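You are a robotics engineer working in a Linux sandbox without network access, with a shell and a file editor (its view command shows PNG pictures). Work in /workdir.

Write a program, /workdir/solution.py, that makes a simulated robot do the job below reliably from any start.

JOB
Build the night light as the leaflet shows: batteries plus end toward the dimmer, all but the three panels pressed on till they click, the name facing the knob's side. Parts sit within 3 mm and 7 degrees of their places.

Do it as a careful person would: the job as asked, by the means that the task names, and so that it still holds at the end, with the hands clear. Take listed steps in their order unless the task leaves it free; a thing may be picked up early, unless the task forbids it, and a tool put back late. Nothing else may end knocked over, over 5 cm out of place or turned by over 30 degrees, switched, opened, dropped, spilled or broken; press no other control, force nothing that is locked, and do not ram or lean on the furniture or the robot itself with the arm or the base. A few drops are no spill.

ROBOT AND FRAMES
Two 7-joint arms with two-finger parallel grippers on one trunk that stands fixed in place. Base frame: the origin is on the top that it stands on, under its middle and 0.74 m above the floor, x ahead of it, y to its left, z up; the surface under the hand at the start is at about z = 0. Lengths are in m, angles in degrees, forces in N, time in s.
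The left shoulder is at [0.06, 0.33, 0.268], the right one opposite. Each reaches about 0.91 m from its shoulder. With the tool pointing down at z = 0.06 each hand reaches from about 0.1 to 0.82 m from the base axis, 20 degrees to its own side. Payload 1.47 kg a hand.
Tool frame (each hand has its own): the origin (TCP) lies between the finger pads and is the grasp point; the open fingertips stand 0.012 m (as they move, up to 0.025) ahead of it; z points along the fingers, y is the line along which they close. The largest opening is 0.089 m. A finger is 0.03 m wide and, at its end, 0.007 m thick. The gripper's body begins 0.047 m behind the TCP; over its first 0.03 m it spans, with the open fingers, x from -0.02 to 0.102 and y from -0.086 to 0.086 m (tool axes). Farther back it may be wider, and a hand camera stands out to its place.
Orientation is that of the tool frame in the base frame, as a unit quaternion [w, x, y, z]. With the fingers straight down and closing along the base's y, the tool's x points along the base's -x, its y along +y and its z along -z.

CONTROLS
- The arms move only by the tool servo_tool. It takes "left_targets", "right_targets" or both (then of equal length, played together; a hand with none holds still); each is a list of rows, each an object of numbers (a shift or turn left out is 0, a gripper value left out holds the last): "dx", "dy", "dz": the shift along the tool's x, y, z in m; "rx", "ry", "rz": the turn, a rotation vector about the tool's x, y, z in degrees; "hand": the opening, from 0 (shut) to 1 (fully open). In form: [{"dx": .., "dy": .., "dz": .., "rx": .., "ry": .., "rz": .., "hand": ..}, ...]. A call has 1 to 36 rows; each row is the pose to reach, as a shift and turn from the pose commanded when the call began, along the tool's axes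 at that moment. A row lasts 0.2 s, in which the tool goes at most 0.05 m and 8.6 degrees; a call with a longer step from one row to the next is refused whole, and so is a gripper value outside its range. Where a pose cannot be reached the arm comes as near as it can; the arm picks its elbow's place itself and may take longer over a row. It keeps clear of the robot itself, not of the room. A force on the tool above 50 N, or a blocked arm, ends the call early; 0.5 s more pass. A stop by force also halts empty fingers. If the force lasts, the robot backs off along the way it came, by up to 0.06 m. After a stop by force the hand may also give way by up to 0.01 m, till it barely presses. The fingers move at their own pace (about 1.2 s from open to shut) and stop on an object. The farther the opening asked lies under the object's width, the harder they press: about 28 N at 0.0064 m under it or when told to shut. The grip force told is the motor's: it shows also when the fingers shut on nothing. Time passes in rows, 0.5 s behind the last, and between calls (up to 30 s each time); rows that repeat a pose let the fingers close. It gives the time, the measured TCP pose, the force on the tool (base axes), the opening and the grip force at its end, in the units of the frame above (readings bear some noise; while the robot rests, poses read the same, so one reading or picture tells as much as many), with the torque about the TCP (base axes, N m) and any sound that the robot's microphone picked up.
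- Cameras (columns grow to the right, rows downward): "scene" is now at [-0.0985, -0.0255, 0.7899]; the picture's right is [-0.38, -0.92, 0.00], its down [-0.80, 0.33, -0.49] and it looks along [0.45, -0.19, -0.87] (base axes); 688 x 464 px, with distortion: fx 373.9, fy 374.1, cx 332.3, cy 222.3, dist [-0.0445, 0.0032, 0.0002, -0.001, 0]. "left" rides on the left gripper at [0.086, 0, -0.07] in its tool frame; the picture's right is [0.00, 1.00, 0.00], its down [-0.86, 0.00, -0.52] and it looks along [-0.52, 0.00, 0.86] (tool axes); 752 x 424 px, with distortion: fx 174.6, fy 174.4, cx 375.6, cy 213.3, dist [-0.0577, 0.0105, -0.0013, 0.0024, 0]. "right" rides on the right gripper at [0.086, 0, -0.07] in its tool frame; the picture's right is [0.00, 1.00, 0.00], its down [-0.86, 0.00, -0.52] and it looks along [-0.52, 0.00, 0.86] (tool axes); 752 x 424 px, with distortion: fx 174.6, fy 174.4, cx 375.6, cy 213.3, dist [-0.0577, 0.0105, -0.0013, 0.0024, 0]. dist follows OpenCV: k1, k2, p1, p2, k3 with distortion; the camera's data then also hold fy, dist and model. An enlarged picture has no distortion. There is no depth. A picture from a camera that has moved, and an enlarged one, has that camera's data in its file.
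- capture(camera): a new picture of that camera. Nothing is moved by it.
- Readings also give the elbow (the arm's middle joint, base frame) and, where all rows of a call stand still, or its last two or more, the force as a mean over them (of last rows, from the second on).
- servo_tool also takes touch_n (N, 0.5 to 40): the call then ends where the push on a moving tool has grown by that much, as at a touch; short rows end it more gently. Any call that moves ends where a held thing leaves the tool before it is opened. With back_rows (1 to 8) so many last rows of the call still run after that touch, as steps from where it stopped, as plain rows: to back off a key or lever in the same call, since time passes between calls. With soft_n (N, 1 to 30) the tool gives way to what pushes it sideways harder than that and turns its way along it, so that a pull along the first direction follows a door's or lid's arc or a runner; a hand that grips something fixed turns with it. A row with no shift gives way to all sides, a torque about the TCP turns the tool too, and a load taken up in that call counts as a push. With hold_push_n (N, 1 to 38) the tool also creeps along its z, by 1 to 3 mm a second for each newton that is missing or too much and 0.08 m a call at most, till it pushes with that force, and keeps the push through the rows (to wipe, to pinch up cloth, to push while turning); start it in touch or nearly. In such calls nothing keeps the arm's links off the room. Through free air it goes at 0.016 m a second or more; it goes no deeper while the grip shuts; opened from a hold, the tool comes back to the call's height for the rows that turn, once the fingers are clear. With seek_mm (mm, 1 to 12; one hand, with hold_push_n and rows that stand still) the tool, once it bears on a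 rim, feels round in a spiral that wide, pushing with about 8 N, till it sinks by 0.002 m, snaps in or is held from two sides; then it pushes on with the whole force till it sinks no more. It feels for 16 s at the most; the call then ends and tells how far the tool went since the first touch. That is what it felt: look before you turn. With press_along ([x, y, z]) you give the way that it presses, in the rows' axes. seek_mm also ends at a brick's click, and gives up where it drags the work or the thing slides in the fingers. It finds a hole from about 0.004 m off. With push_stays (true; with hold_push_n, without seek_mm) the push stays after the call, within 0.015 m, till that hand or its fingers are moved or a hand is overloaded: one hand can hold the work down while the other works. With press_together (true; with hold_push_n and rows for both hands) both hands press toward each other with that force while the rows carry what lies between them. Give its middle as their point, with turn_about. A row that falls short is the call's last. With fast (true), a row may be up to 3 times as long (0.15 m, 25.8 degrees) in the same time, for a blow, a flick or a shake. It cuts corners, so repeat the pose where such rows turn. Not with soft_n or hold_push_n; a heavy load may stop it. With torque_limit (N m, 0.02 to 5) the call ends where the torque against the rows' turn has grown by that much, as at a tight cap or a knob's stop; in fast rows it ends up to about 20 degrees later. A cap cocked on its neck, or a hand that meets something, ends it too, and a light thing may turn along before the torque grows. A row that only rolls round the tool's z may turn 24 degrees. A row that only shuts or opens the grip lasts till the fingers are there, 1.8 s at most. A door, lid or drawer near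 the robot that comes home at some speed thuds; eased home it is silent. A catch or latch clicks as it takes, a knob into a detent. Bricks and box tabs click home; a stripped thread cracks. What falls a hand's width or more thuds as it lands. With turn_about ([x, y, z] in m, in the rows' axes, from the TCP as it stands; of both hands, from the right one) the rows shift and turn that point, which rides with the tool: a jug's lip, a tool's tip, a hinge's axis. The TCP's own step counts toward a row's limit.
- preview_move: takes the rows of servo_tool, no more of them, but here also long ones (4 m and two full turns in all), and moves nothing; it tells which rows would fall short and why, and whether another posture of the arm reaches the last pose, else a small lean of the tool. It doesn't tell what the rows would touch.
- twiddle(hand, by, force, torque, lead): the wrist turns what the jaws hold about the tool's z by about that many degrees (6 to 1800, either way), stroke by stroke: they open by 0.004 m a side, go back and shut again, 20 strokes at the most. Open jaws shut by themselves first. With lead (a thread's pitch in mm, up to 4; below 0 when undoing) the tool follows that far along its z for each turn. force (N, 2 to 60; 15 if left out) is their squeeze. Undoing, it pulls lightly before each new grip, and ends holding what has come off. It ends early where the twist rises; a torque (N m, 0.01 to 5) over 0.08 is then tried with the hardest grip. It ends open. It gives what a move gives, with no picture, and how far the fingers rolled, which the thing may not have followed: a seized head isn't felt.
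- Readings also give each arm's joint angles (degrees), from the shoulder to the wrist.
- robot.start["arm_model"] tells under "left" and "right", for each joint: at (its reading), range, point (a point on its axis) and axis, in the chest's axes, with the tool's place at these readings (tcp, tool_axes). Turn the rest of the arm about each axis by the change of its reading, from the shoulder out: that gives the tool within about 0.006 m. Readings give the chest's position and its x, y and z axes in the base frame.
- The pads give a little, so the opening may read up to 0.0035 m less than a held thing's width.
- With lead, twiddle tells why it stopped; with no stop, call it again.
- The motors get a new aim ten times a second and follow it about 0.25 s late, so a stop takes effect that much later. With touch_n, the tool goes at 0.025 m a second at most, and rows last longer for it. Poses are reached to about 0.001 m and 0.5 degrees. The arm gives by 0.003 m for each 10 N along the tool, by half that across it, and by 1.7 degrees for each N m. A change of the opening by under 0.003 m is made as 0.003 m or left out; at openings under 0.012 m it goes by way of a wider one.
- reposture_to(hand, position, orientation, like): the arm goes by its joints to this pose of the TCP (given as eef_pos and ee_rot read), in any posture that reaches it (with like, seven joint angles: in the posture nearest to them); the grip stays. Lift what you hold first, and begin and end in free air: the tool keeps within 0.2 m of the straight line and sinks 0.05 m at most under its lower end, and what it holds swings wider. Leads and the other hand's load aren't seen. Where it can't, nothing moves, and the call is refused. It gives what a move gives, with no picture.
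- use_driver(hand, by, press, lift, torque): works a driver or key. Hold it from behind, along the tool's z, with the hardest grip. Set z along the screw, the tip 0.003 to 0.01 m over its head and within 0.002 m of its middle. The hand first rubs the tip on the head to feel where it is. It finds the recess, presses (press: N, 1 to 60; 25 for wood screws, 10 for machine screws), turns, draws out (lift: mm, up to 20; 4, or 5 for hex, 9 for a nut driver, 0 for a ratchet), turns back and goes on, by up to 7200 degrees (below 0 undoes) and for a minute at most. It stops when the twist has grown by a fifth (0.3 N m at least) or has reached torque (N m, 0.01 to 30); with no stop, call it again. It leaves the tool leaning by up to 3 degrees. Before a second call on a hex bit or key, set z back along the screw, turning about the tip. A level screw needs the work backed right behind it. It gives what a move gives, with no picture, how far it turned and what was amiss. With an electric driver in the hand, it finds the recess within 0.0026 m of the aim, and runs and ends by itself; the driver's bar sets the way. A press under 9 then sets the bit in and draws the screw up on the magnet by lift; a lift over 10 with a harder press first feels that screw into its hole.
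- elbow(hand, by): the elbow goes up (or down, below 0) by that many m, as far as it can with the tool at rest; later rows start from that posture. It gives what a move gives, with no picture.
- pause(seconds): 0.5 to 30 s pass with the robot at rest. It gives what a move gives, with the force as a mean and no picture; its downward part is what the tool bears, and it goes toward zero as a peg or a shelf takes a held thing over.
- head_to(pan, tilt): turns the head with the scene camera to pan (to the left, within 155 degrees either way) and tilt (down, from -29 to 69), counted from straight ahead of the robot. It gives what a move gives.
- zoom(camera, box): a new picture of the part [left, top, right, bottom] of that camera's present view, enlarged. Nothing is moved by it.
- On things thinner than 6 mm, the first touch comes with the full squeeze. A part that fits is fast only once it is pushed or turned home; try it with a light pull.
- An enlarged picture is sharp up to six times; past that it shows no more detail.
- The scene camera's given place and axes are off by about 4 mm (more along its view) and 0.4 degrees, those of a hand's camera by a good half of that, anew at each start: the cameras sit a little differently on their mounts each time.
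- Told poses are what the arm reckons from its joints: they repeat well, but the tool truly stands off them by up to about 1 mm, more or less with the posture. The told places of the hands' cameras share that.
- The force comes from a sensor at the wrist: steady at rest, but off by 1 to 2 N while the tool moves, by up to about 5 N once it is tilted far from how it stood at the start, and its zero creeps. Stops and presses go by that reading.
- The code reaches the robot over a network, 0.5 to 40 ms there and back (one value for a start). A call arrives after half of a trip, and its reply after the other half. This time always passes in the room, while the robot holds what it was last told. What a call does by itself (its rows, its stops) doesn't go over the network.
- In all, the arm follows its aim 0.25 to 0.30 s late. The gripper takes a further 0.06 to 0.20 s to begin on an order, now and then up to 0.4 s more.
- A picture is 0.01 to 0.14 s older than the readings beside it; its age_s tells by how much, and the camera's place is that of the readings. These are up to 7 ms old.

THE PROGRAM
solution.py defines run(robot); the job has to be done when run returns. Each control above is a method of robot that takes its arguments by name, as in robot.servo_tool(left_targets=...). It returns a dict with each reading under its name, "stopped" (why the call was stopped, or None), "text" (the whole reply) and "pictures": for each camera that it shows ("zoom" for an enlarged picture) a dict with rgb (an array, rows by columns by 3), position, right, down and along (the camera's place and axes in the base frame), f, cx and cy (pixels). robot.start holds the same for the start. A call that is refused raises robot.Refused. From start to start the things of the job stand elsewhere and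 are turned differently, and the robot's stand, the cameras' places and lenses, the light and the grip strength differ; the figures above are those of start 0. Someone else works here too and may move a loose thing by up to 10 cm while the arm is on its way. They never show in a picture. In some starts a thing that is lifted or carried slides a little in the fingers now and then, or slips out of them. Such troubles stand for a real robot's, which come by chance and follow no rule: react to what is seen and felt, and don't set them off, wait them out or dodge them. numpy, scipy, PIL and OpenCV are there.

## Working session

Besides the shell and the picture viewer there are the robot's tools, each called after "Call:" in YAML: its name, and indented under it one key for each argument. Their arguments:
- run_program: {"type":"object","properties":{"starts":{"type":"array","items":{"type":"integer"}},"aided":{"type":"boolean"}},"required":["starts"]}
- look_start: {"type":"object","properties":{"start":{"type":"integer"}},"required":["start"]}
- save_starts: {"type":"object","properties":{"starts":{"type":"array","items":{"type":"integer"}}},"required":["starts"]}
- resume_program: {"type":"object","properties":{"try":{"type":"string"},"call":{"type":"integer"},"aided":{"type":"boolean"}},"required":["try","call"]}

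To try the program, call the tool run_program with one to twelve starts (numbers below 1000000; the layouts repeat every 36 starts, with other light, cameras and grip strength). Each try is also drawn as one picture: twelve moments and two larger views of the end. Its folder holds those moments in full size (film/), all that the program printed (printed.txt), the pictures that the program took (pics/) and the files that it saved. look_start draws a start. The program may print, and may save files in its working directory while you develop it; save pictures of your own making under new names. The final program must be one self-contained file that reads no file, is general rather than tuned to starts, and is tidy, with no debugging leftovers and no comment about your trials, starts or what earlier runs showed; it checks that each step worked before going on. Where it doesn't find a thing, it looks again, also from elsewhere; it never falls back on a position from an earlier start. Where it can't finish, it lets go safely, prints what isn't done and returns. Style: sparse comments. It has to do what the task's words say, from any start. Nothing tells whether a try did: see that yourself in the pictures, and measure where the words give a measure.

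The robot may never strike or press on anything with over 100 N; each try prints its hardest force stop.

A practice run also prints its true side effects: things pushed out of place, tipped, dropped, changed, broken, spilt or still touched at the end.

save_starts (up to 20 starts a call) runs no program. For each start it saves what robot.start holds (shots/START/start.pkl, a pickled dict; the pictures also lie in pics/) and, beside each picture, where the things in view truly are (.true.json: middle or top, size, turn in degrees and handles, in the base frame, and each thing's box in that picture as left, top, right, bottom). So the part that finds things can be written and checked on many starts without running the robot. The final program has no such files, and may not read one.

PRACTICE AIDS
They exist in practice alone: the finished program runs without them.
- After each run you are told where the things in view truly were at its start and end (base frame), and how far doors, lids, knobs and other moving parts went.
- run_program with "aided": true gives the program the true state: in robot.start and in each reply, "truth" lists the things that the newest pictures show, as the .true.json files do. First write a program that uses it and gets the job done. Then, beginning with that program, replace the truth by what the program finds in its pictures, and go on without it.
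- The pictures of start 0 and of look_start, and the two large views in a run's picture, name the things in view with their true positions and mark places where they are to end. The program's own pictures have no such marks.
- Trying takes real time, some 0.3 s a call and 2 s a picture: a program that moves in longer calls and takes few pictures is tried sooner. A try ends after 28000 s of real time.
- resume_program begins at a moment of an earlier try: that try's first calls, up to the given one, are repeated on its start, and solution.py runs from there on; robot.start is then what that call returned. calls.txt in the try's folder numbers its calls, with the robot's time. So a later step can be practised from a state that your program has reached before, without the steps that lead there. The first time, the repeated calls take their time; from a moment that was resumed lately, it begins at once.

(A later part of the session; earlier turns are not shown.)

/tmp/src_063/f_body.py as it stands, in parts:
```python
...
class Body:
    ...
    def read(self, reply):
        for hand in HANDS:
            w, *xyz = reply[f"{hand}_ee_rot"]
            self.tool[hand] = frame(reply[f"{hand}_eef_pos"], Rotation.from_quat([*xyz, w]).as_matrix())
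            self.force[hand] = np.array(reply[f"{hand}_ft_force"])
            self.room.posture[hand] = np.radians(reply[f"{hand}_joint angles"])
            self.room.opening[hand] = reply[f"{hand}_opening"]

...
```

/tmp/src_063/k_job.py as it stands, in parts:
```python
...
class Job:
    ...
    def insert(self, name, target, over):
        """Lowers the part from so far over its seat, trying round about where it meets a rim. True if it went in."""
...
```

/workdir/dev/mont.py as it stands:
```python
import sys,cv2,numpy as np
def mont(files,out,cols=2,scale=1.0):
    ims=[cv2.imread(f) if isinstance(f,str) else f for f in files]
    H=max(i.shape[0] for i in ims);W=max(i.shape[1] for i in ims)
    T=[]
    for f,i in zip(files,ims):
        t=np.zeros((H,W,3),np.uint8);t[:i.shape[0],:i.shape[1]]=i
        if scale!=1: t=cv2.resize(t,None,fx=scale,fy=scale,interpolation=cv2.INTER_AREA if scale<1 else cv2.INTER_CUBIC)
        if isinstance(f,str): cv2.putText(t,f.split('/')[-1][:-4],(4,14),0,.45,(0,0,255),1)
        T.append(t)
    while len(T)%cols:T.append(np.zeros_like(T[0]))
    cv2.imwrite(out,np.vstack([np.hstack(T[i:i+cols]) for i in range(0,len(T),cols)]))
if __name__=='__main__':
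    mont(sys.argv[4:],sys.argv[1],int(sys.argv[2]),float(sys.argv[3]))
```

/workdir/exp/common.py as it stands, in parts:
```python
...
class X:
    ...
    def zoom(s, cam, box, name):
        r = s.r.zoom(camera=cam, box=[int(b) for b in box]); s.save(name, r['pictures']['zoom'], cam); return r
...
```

Call:
run_program:
  starts: [522,523,524,525,526,527,528,529,530,531,532,533]

```text
start 522: the program ran to its end; ended at 913 s after 716 calls; force stops 0; side effects: none; picture: runs/063_start522/film.png
truly, at the start (base frame, m): night light base middle [0.28, -0.075, 0.026], turned -8.0 degrees; yellow moon panel middle [0.353, -0.304, 0.046], turned -89.0 degrees; blue name panel middle [0.355, -0.399, 0.06], turned -89.0 degrees; pink star panel middle [0.352, -0.229, 0.046], turned -89.0 degrees; battery middle [0.146, 0.079, 0.013], turned -64.0 degrees; battery middle [0.191, 0.101, 0.013], turned -64.0 degrees; white light strip middle [0.233, 0.249, 0.007], turned 158.0 degrees; wooden cover middle [0.025, -0.189, 0.018], turned -176.0 degrees; dimmer knob middle [0.275, 0.131, 0.009], turned 110.0 degrees; leaflet middle [0.508, 0.0, 0.133], turned -92.0 degrees; panel stand middle [0.354, -0.324, 0.009], turned -89.0 degrees; battery board middle [0.167, 0.089, 0.005], turned -64.0 degrees; stock carton middle [0.55, 0.49, 0.04], turned -97.0 degrees
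truly, at the end (base frame, m): night light base middle [0.278, -0.076, 0.026], turned -8.0 degrees; yellow moon panel middle [0.216, -0.055, 0.073], turned -7.0 degrees; blue name panel middle [0.279, -0.063, 0.087], turned -7.0 degrees; pink star panel middle [0.343, -0.071, 0.073], turned -7.0 degrees; battery middle [0.217, -0.079, 0.024], turned -8.0 degrees; white light strip middle [0.28, -0.063, 0.024], turned 172.0 degrees; wooden cover middle [0.278, -0.076, 0.026], turned -7.0 degrees; dimmer knob middle [0.344, -0.095, 0.053], turned 104.0 degrees
Trouble: stopped in row 4 (right hand): the held thing left the tool; the commanded pose is now the measured one.
Trouble: the right arm has no free way.
The night light is built.

start 523: the program ran to its end; ended at 681 s after 594 calls; force stops 0; side effects: none; picture: runs/063_start523/film.png
truly, at the start (base frame, m): night light base middle [0.378, 0.093, 0.026], turned -92.0 degrees; yellow moon panel middle [0.351, -0.235, 0.046], turned -104.0 degrees; blue name panel middle [0.328, -0.327, 0.06], turned -104.0 degrees; pink star panel middle [0.37, -0.163, 0.046], turned -104.0 degrees; battery middle [0.118, 0.143, 0.013], turned -93.0 degrees; battery middle [0.168, 0.14, 0.013], turned -93.0 degrees; white light strip middle [0.202, 0.459, 0.007], turned 158.0 degrees; wooden cover middle [0.219, -0.047, 0.018], turned -97.0 degrees; dimmer knob middle [0.244, 0.252, 0.009], turned 164.0 degrees; leaflet middle [0.548, 0.064, 0.133], turned -93.0 degrees; stock carton middle [0.65, 0.59, 0.04], turned -97.0 degrees; panel stand middle [0.346, -0.255, 0.009], turned -104.0 degrees; battery board middle [0.141, 0.142, 0.005], turned -93.0 degrees
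truly, at the end (base frame, m): night light base middle [0.378, 0.094, 0.026], turned -92.0 degrees; yellow moon panel middle [0.393, 0.157, 0.073], turned -91.0 degrees; blue name panel middle [0.392, 0.094, 0.087], turned -92.0 degrees; pink star panel middle [0.389, 0.03, 0.073], turned -92.0 degrees; white light strip middle [0.391, 0.094, 0.024], turned -92.0 degrees; wooden cover middle [0.378, 0.094, 0.026], turned -92.0 degrees; dimmer knob middle [0.365, 0.026, 0.053], turned 136.0 degrees
Trouble: the knob is not seen well from near.
Trouble: the knob lies differently.
The night light is built.

start 524: the program ran to its end; ended at 682 s after 610 calls; force stops 0; side effects: none; picture: runs/063_start524/film.png
truly, at the start (base frame, m): night light base middle [0.411, -0.155, 0.026], turned 125.0 degrees; yellow moon panel middle [0.428, -0.426, 0.046], turned -80.0 degrees; blue name panel middle [0.445, -0.519, 0.06], turned -80.0 degrees; pink star panel middle [0.415, -0.352, 0.046], turned -80.0 degrees; battery middle [0.165, 0.047, 0.013], turned -111.0 degrees; battery middle [0.212, 0.029, 0.013], turned -111.0 degrees; white light strip middle [0.164, -0.216, 0.007], turned 109.0 degrees; wooden cover middle [0.23, -0.459, 0.018], turned 24.0 degrees; dimmer knob middle [0.379, 0.091, 0.009], turned 158.0 degrees; leaflet middle [0.627, -0.213, 0.133], turned -85.0 degrees; panel stand middle [0.432, -0.445, 0.009], turned -80.0 degrees; battery board middle [0.187, 0.038, 0.005], turned -111.0 degrees
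truly, at the end (base frame, m): night light base middle [0.409, -0.154, 0.026], turned 125.0 degrees; yellow moon panel middle [0.435, -0.213, 0.073], turned 126.0 degrees; blue name panel middle [0.398, -0.162, 0.087], turned 125.0 degrees; pink star panel middle [0.361, -0.11, 0.073], turned 125.0 degrees; wooden cover middle [0.409, -0.154, 0.026], turned 125.0 degrees; dimmer knob middle [0.379, -0.092, 0.053], turned -167.0 degrees
Trouble: the cover is not seen well from near.
Trouble: the cover lies differently.
The night light is built.

start 525: the program ran to its end; ended at 699 s after 593 calls; force stops 0; side effects: none; picture: runs/063_start525/film.png
truly, at the start (base frame, m): night light base middle [0.263, -0.172, 0.026], turned -178.0 degrees; yellow moon panel middle [0.401, -0.437, 0.046], turned -92.0 degrees; blue name panel middle [0.397, -0.532, 0.06], turned -92.0 degrees; pink star panel middle [0.404, -0.362, 0.046], turned -92.0 degrees; battery middle [0.335, -0.032, 0.013], turned -61.0 degrees; battery middle [0.379, -0.008, 0.013], turned -61.0 degrees; white light strip middle [0.178, 0.181, 0.007], turned 137.0 degrees; wooden cover middle [0.243, -0.395, 0.018], turned -134.0 degrees; dimmer knob middle [0.202, 0.074, 0.009], turned -123.0 degrees; battery board middle [0.356, -0.02, 0.005], turned -61.0 degrees; leaflet middle [0.608, -0.202, 0.133], turned -99.0 degrees; panel stand middle [0.4, -0.457, 0.009], turned -92.0 degrees; pillar candle middle [0.65, -0.75, 0.055], turned -83.0 degrees
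truly, at the end (base frame, m): night light base middle [0.263, -0.173, 0.026], turned -178.0 degrees; yellow moon panel middle [0.327, -0.183, 0.073], turned -178.0 degrees; blue name panel middle [0.263, -0.185, 0.087], turned -178.0 degrees; pink star panel middle [0.2, -0.189, 0.073], turned -178.0 degrees; battery middle [0.322, -0.159, 0.025], turned -177.0 degrees; battery middle [0.26, -0.162, 0.024], turned -178.0 degrees; wooden cover middle [0.263, -0.173, 0.026], turned -178.0 degrees; dimmer knob middle [0.195, -0.164, 0.053], turned 174.0 degrees
Trouble: the cover is not seen well from near.
Trouble: the cover lies differently.
Trouble: stopped in row 4 (right hand): the held thing left the tool; the commanded pose is now the measured one.
The night light is built.

start 526: the program ran to its end; ended at 705 s after 592 calls; force stops 0; side effects: none; picture: runs/063_start526/film.png
truly, at the start (base frame, m): night light base middle [0.257, -0.136, 0.026], turned 125.0 degrees; yellow moon panel middle [0.411, -0.255, 0.046], turned -95.0 degrees; blue name panel middle [0.403, -0.349, 0.06], turned -95.0 degrees; pink star panel middle [0.417, -0.18, 0.046], turned -95.0 degrees; battery middle [0.197, 0.038, 0.013], turned -60.0 degrees; battery middle [0.24, 0.063, 0.013], turned -60.0 degrees; white light strip middle [0.36, 0.069, 0.007], turned -68.0 degrees; wooden cover middle [0.213, -0.415, 0.018], turned 39.0 degrees; dimmer knob middle [0.258, 0.266, 0.009], turned -65.0 degrees; leaflet middle [0.599, -0.142, 0.133], turned -97.0 degrees; panel stand middle [0.409, -0.274, 0.009], turned -95.0 degrees; battery board middle [0.217, 0.05, 0.005], turned -60.0 degrees; pillar candle middle [0.65, -0.65, 0.055],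 turned -83.0 degrees
truly, at the end (base frame, m): night light base middle [0.256, -0.136, 0.026], turned 125.0 degrees; yellow moon panel middle [0.282, -0.197, 0.073], turned 125.0 degrees; blue name panel middle [0.246, -0.144, 0.087], turned 124.0 degrees; pink star panel middle [0.21, -0.091, 0.073], turned 125.0 degrees; battery middle [0.264, -0.128, 0.024], turned 125.0 degrees; white light strip middle [0.246, -0.144, 0.024], turned 124.0 degrees; wooden cover middle [0.256, -0.136, 0.026], turned 125.0 degrees; dimmer knob middle [0.227, -0.074, 0.053], turned -59.0 degrees
The night light is built.

start 527: the program ran to its end; ended at 716 s after 609 calls; force stops 0; side effects: none; picture: runs/063_start527/film.png
truly, at the start (base frame, m): night light base middle [0.255, -0.207, 0.026], turned 160.0 degrees; yellow moon panel middle [0.467, -0.195, 0.046], turned -45.0 degrees; blue name panel middle [0.534, -0.262, 0.06], turned -45.0 degrees; pink star panel middle [0.414, -0.142, 0.046], turned -45.0 degrees; battery middle [0.14, 0.056, 0.013], turned -62.0 degrees; battery middle [0.184, 0.08, 0.013], turned -62.0 degrees; white light strip middle [0.141, 0.255, 0.007], turned 66.0 degrees; wooden cover middle [0.371, -0.399, 0.018], turned 73.0 degrees; dimmer knob middle [0.146, -0.068, 0.009], turned -80.0 degrees; leaflet middle [0.455, 0.039, 0.133], turned -43.0 degrees; panel stand middle [0.481, -0.209, 0.009], turned -45.0 degrees; battery board middle [0.161, 0.067, 0.005], turned -62.0 degrees
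truly, at the end (base frame, m): night light base middle [0.257, -0.208, 0.026], turned 160.0 degrees; yellow moon panel middle [0.312, -0.243, 0.073], turned 159.0 degrees; blue name panel middle [0.253, -0.22, 0.087], turned 159.0 degrees; pink star panel middle [0.193, -0.198, 0.073], turned 160.0 degrees; battery middle [0.317, -0.219, 0.024], turned 160.0 degrees; battery middle [0.259, -0.197, 0.024], turned 160.0 degrees; white light strip middle [0.252, -0.22, 0.024], turned -20.0 degrees; wooden cover middle [0.257, -0.208, 0.026], turned 159.0 degrees; dimmer knob middle [0.197, -0.174, 0.053], turned -126.0 degrees
Trouble: the strip is not seen well from near.
Trouble: the strip lies differently.
The night light is built.

start 528: the program ran to its end; ended at 732 s after 624 calls; force stops 0; side effects: none; picture: runs/063_start528/film.png
truly, at the start (base frame, m): night light base middle [0.265, -0.146, 0.026], turned 104.0 degrees; yellow moon panel middle [0.438, -0.426, 0.046], turned -108.0 degrees; blue name panel middle [0.409, -0.517, 0.06], turned -108.0 degrees; pink star panel middle [0.461, -0.355, 0.046], turned -108.0 degrees; battery middle [0.25, 0.022, 0.013], turned -95.0 degrees; battery middle [0.3, 0.018, 0.013], turned -95.0 degrees; white light strip middle [0.399, -0.075, 0.007], turned 78.0 degrees; wooden cover middle [0.19, -0.393, 0.018], turned -82.0 degrees; dimmer knob middle [0.372, 0.035, 0.009], turned 131.0 degrees; battery board middle [0.274, 0.02, 0.005], turned -95.0 degrees; leaflet middle [0.625, -0.275, 0.133], turned -88.0 degrees; panel stand middle [0.432, -0.445, 0.009], turned -108.0 degrees
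truly, at the end (base frame, m): night light base middle [0.264, -0.146, 0.026], turned 104.0 degrees; yellow moon panel middle [0.267, -0.211, 0.073], turned 105.0 degrees; blue name panel middle [0.252, -0.149, 0.087], turned 104.0 degrees; pink star panel middle [0.236, -0.087, 0.073], turned 105.0 degrees; battery middle [0.274, -0.141, 0.024], turned 104.0 degrees; battery middle [0.29, -0.201, 0.024], turned 104.0 degrees; white light strip middle [0.252, -0.149, 0.024], turned -76.0 degrees; wooden cover middle [0.264, -0.146, 0.026], turned 104.0 degrees; dimmer knob middle [0.258, -0.077, 0.053], turned 143.0 degrees
Trouble: stopped (left hand): the held thing left the tool; the commanded pose is now the measured one.
The night light is built.

start 529: the program ran to its end; ended at 645 s after 546 calls; force stops 0; side effects: none; picture: runs/063_start529/film.png
truly, at the start (base frame, m): night light base middle [0.251, 0.092, 0.026], turned -6.0 degrees; yellow moon panel middle [0.388, -0.084, 0.046], turned -85.0 degrees; blue name panel middle [0.396, -0.178, 0.06], turned -85.0 degrees; pink star panel middle [0.382, -0.009, 0.046], turned -85.0 degrees; battery middle [0.297, 0.341, 0.013], turned -130.0 degrees; battery middle [0.336, 0.309, 0.013], turned -130.0 degrees; white light strip middle [0.382, 0.492, 0.007], turned -94.0 degrees; wooden cover middle [0.189, -0.1, 0.018], turned -53.0 degrees; dimmer knob middle [0.389, 0.172, 0.009], turned -74.0 degrees; leaflet middle [0.575, 0.095, 0.133], turned -86.0 degrees; panel stand middle [0.39, -0.104, 0.009], turned -85.0 degrees; battery board middle [0.316, 0.326, 0.005], turned -130.0 degrees; stock carton middle [0.65, 0.69, 0.04], turned -97.0 degrees
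truly, at the end (base frame, m): night light base middle [0.25, 0.093, 0.026], turned -6.0 degrees; yellow moon panel middle [0.188, 0.112, 0.073], turned -6.0 degrees; blue name panel middle [0.252, 0.106, 0.087], turned -6.0 degrees; pink star panel middle [0.315, 0.099, 0.073], turned -6.0 degrees; battery middle [0.189, 0.088, 0.024], turned -6.0 degrees; battery middle [0.251, 0.081, 0.024], turned -6.0 degrees; white light strip middle [0.251, 0.106, 0.024], turned 174.0 degrees; wooden cover middle [0.25, 0.093, 0.026], turned -6.0 degrees; dimmer knob middle [0.317, 0.075, 0.053], turned -53.0 degrees
The night light is built.

start 530: the program ran to its end; ended at 684 s after 582 calls; force stops 0; side effects: none; picture: runs/063_start530/film.png
truly, at the start (base frame, m): night light base middle [0.347, 0.063, 0.026], turned 45.0 degrees; yellow moon panel middle [0.391, -0.219, 0.046], turned -111.0 degrees; blue name panel middle [0.358, -0.308, 0.06], turned -111.0 degrees; pink star panel middle [0.418, -0.149, 0.046], turned -111.0 degrees; battery middle [0.341, 0.228, 0.013], turned -96.0 degrees; battery middle [0.39, 0.222, 0.013], turned -96.0 degrees; white light strip middle [0.275, 0.353, 0.007], turned 164.0 degrees; wooden cover middle [0.173, -0.114, 0.018], turned -104.0 degrees; dimmer knob middle [0.154, 0.142, 0.009], turned -88.0 degrees; battery board middle [0.364, 0.225, 0.005], turned -96.0 degrees; panel stand middle [0.384, -0.237, 0.009], turned -111.0 degrees; leaflet middle [0.605, 0.077, 0.133], turned -87.0 degrees
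truly, at the end (base frame, m): night light base middle [0.347, 0.062, 0.026], turned 45.0 degrees; yellow moon panel middle [0.292, 0.027, 0.073], turned 45.0 degrees; blue name panel middle [0.337, 0.071, 0.087], turned 45.0 degrees; pink star panel middle [0.382, 0.117, 0.073], turned 45.0 degrees; battery middle [0.356, 0.056, 0.024], turned 45.0 degrees; battery middle [0.312, 0.012, 0.025], turned 45.0 degrees; white light strip middle [0.337, 0.071, 0.024], turned 45.0 degrees; wooden cover middle [0.347, 0.062, 0.026], turned 45.0 degrees; dimmer knob middle [0.403, 0.102, 0.053], turned -102.0 degrees
The night light is built.

start 531: the program ran to its end; ended at 712 s after 619 calls; force stops 0; side effects: none; picture: runs/063_start531/film.png
truly, at the start (base frame, m): night light base middle [0.247, -0.062, 0.026], turned 77.0 degrees; yellow moon panel middle [0.471, -0.206, 0.046], turned -84.0 degrees; blue name panel middle [0.48, -0.3, 0.06], turned -84.0 degrees; pink star panel middle [0.464, -0.131, 0.046], turned -84.0 degrees; battery middle [0.114, 0.121, 0.013], turned -76.0 degrees; battery middle [0.162, 0.133, 0.013], turned -76.0 degrees; white light strip middle [0.392, 0.267, 0.007], turned 42.0 degrees; wooden cover middle [0.24, -0.252, 0.018], turned -6.0 degrees; dimmer knob middle [0.188, 0.361, 0.009], turned 169.0 degrees; leaflet middle [0.605, 0.138, 0.133], turned -87.0 degrees; panel stand middle [0.473, -0.225, 0.009], turned -84.0 degrees; stock carton middle [0.65, 0.59, 0.04], turned -97.0 degrees; battery board middle [0.137, 0.127, 0.005], turned -76.0 degrees
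truly, at the end (base frame, m): night light base middle [0.246, -0.062, 0.026], turned 77.0 degrees; yellow moon panel middle [0.219, -0.121, 0.073], turned 77.0 degrees; blue name panel middle [0.234, -0.059, 0.087], turned 77.0 degrees; pink star panel middle [0.248, 0.004, 0.073], turned 77.0 degrees; white light strip middle [0.233, -0.059, 0.024], turned 77.0 degrees; wooden cover middle [0.246, -0.062, 0.026], turned 77.0 degrees; dimmer knob middle [0.272, 0.002, 0.053], turned -84.0 degrees
The night light is built.

start 532: the program ran to its end; ended at 732 s after 633 calls; force stops 0; side effects: none; picture: runs/063_start532/film.png
truly, at the start (base frame, m): night light base middle [0.39, -0.152, 0.026], turned -65.0 degrees; yellow moon panel middle [0.389, -0.413, 0.046], turned -81.0 degrees; blue name panel middle [0.405, -0.507, 0.06], turned -81.0 degrees; pink star panel middle [0.377, -0.339, 0.046], turned -81.0 degrees; battery middle [0.256, 0.065, 0.013], turned -74.0 degrees; battery middle [0.304, 0.079, 0.013], turned -74.0 degrees; white light strip middle [0.464, 0.058, 0.007], turned 103.0 degrees; wooden cover middle [0.17, -0.178, 0.018], turned -34.0 degrees; dimmer knob middle [0.179, 0.023, 0.009], turned 53.0 degrees; panel stand middle [0.392, -0.433, 0.009], turned -81.0 degrees; leaflet middle [0.601, -0.263, 0.133], turned -85.0 degrees; battery board middle [0.279, 0.072, 0.005], turned -74.0 degrees; pillar candle middle [0.65, -0.75, 0.055], turned -83.0 degrees
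truly, at the end (base frame, m): night light base middle [0.39, -0.152, 0.026], turned -65.0 degrees; yellow moon panel middle [0.374, -0.089, 0.073], turned -64.0 degrees; blue name panel middle [0.401, -0.146, 0.087], turned -64.0 degrees; pink star panel middle [0.429, -0.204, 0.073], turned -65.0 degrees; battery middle [0.381, -0.159, 0.024], turned -65.0 degrees; battery middle [0.354, -0.103, 0.025], turned -65.0 degrees; white light strip middle [0.401, -0.146, 0.024], turned 115.0 degrees; wooden cover middle [0.39, -0.152, 0.026], turned -65.0 degrees; dimmer knob middle [0.409, -0.218, 0.053], turned 102.0 degrees
Trouble: stopped (left hand): the held thing left the tool; the commanded pose is now the measured one.
The night light is built.

start 533: the program ran to its end; ended at 673 s after 582 calls; force stops 0; side effects: none; picture: runs/063_start533/film.png
truly, at the start (base frame, m): night light base middle [0.32, -0.172, 0.026], turned 169.0 degrees; yellow moon panel middle [0.397, -0.403, 0.046], turned -93.0 degrees; blue name panel middle [0.392, -0.497, 0.06], turned -93.0 degrees; pink star panel middle [0.4, -0.328, 0.046], turned -93.0 degrees; battery middle [0.245, 0.013, 0.013], turned -69.0 degrees; battery middle [0.291, 0.03, 0.013], turned -69.0 degrees; white light strip middle [0.385, 0.168, 0.007], turned -11.0 degrees; wooden cover middle [0.144, -0.489, 0.018], turned 156.0 degrees; dimmer knob middle [0.23, 0.196, 0.009], turned 175.0 degrees; panel stand middle [0.396, -0.423, 0.009], turned -93.0 degrees; battery board middle [0.267, 0.021, 0.005], turned -69.0 degrees; leaflet middle [0.604, -0.139, 0.133], turned -99.0 degrees
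truly, at the end (base frame, m): night light base middle [0.321, -0.172, 0.026], turned 168.0 degrees; yellow moon panel middle [0.38, -0.198, 0.073], turned 168.0 degrees; blue name panel middle [0.319, -0.185, 0.087], turned 168.0 degrees; pink star panel middle [0.255, -0.172, 0.073], turned 168.0 degrees; battery middle [0.321, -0.161, 0.024], turned 169.0 degrees; battery middle [0.382, -0.173, 0.024], turned 168.0 degrees; white light strip middle [0.318, -0.185, 0.024], turned -12.0 degrees; wooden cover middle [0.321, -0.172, 0.026], turned 168.0 degrees; dimmer knob middle [0.256, -0.148, 0.053], turned 158.0 degrees
The night light is built.
```

```bash
cd /workdir; python3 - <<'EOF'
s=open('/workdir/dev/check049.py').read()
a=s.index('T={'); b=s.index('seats=')
T='''T={522:[(.278,-.076,-7.5),(.216,-.055,-7),(.279,-.063,-7),(.343,-.071,-7),(.344,-.095,0),(.278,-.076,-7)],
523:[(.378,.094,-92),(.393,.157,-91),(.392,.094,-92),(.389,.03,-92),(.365,.026,0),(.378,.094,-92)],
524:[(.409,-.154,125),(.435,-.213,126),(.398,-.162,125),(.361,-.11,125),(.379,-.092,0),(.409,-.154,125)],
525:[(.263,-.173,-178),(.327,-.183,-178),(.263,-.185,-178),(.2,-.189,-178),(.195,-.164,0),(.263,-.173,-178)],
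526:[(.256,-.136,125),(.282,-.197,125),(.246,-.144,124),(.21,-.091,125),(.227,-.074,0),(.256,-.136,125)],
527:[(.257,-.208,159.5),(.312,-.243,159),(.253,-.22,159),(.193,-.198,160),(.197,-.174,0),(.257,-.208,159)],
528:[(.264,-.146,104),(.267,-.211,105),(.252,-.149,104),(.236,-.087,105),(.258,-.077,0),(.264,-.146,104)],
529:[(.25,.093,-6),(.188,.112,-6),(.252,.106,-6),(.315,.099,-6),(.317,.075,0),(.25,.093,-6)],
530:[(.347,.062,45),(.292,.027,45),(.337,.071,45),(.382,.117,45),(.403,.102,0),(.347,.062,45)],
531:[(.246,-.062,77),(.219,-.121,77),(.234,-.059,77),(.248,.004,77),(.272,.002,0),(.246,-.062,77)],
532:[(.39,-.152,-65),(.374,-.089,-64),(.401,-.146,-64),(.429,-.204,-65),(.409,-.218,0),(.39,-.152,-65)],
533:[(.321,-.172,168),(.38,-.198,168),(.319,-.185,168),(.255,-.172,168),(.256,-.148,0),(.321,-.172,168)]}
'''
open('/workdir/dev/check063.py','w').write((s[:a]+T+s[b:]).replace('049','063').replace("mont(ims,'/tmp/cells063.png',2)","mont(ims,'/tmp/cells063.png',3,.66)"))
EOF
cd dev && PYTHONPATH=.:$PYTHONPATH python3 check063.py; cd ..; python3 - <<'EOF'
import sys; sys.path.insert(0,'/workdir/dev')
from mont import mont
import glob,cv2
ims=[]
for s in range(522,534):
    fs=sorted(glob.glob(f'/workdir/runs/063_start{s}/pics/*zoom.png'),key=lambda f:int(f.split('/')[-1].split('_')[0]))
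    i=cv2.imread(fs[-1]); cv2.putText(i,str(s),(6,40),0,1.3,(0,0,255),3); ims.append(i)
mont(ims,'/tmp/end063.png',3,.56)
EOF
```

```text
522 [0.3, 0.7, 0.5, 0.8, 0.0] [0.5, 0.5, 0.5]
523 [0.6, 1.1, 0.5, 0.6, 0.0] [1, 0, 0]
524 [0.9, 0.6, 1.2, 0.0, 0.0] [1, 0, 0]
525 [0.9, 1.1, 0.9, 0.5, 0.0] [0, 0, 0]
526 [1.1, 0.8, 1.4, 1.0, 0.0] [0, -1, 0]
527 [0.6, 0.6, 0.6, 0.2, 0.0] [-0.5, -0.5, 0.5]
528 [0.3, 0.6, 0.1, 0.4, 0.0] [1, 0, 1]
529 [0.7, 0.6, 0.2, 0.5, 0.0] [0, 0, 0]
530 [1.2, 0.8, 1.2, 0.3, 0.0] [0, 0, 0]
531 [0.4, 0.7, 0.8, 0.2, 0.0] [0, 0, 0]
532 [0.9, 0.9, 0.5, 0.4, 0.0] [1, 1, 0]
533 [0.9, 0.8, 0.9, 1.2, 0.0] [0, 0, 0]
```

View /tmp/cells063.png

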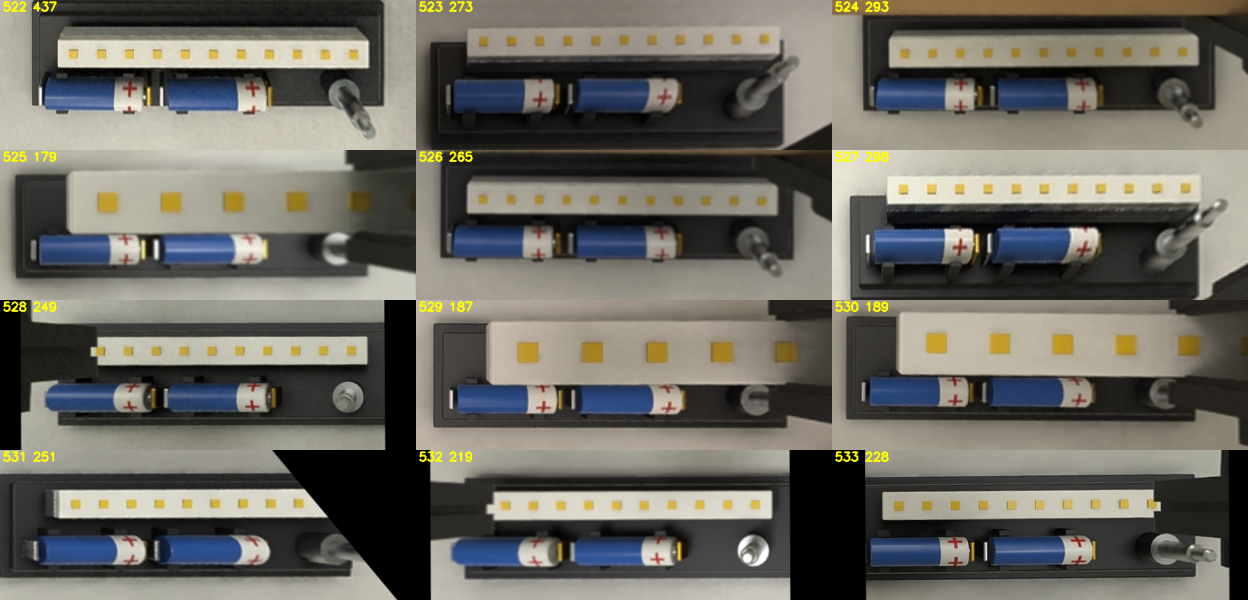

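View /tmp/end063.png

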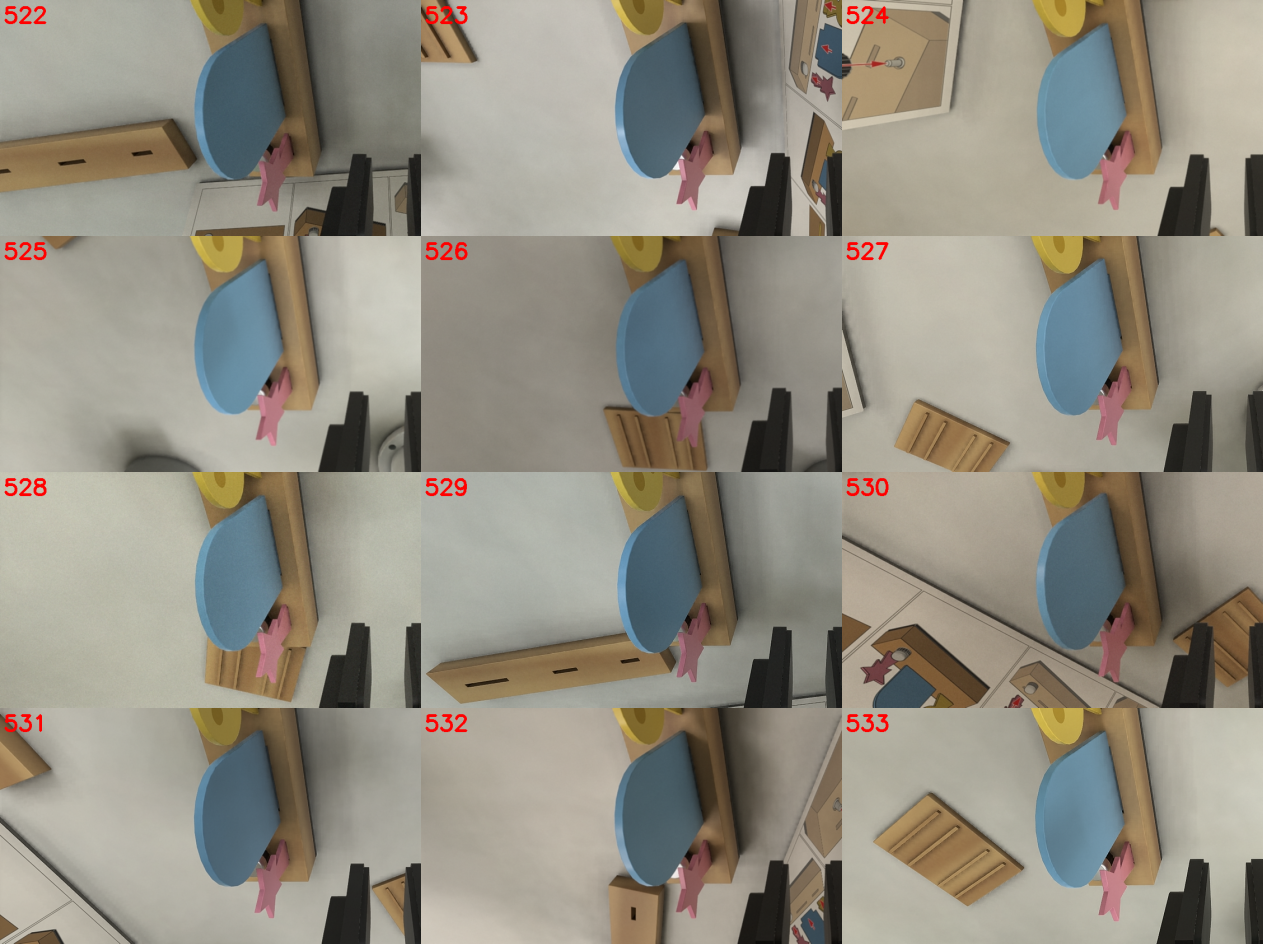

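```bash
cd /workdir && cmp solution.py /tmp/final_063.py
```

```text
(no output)
```

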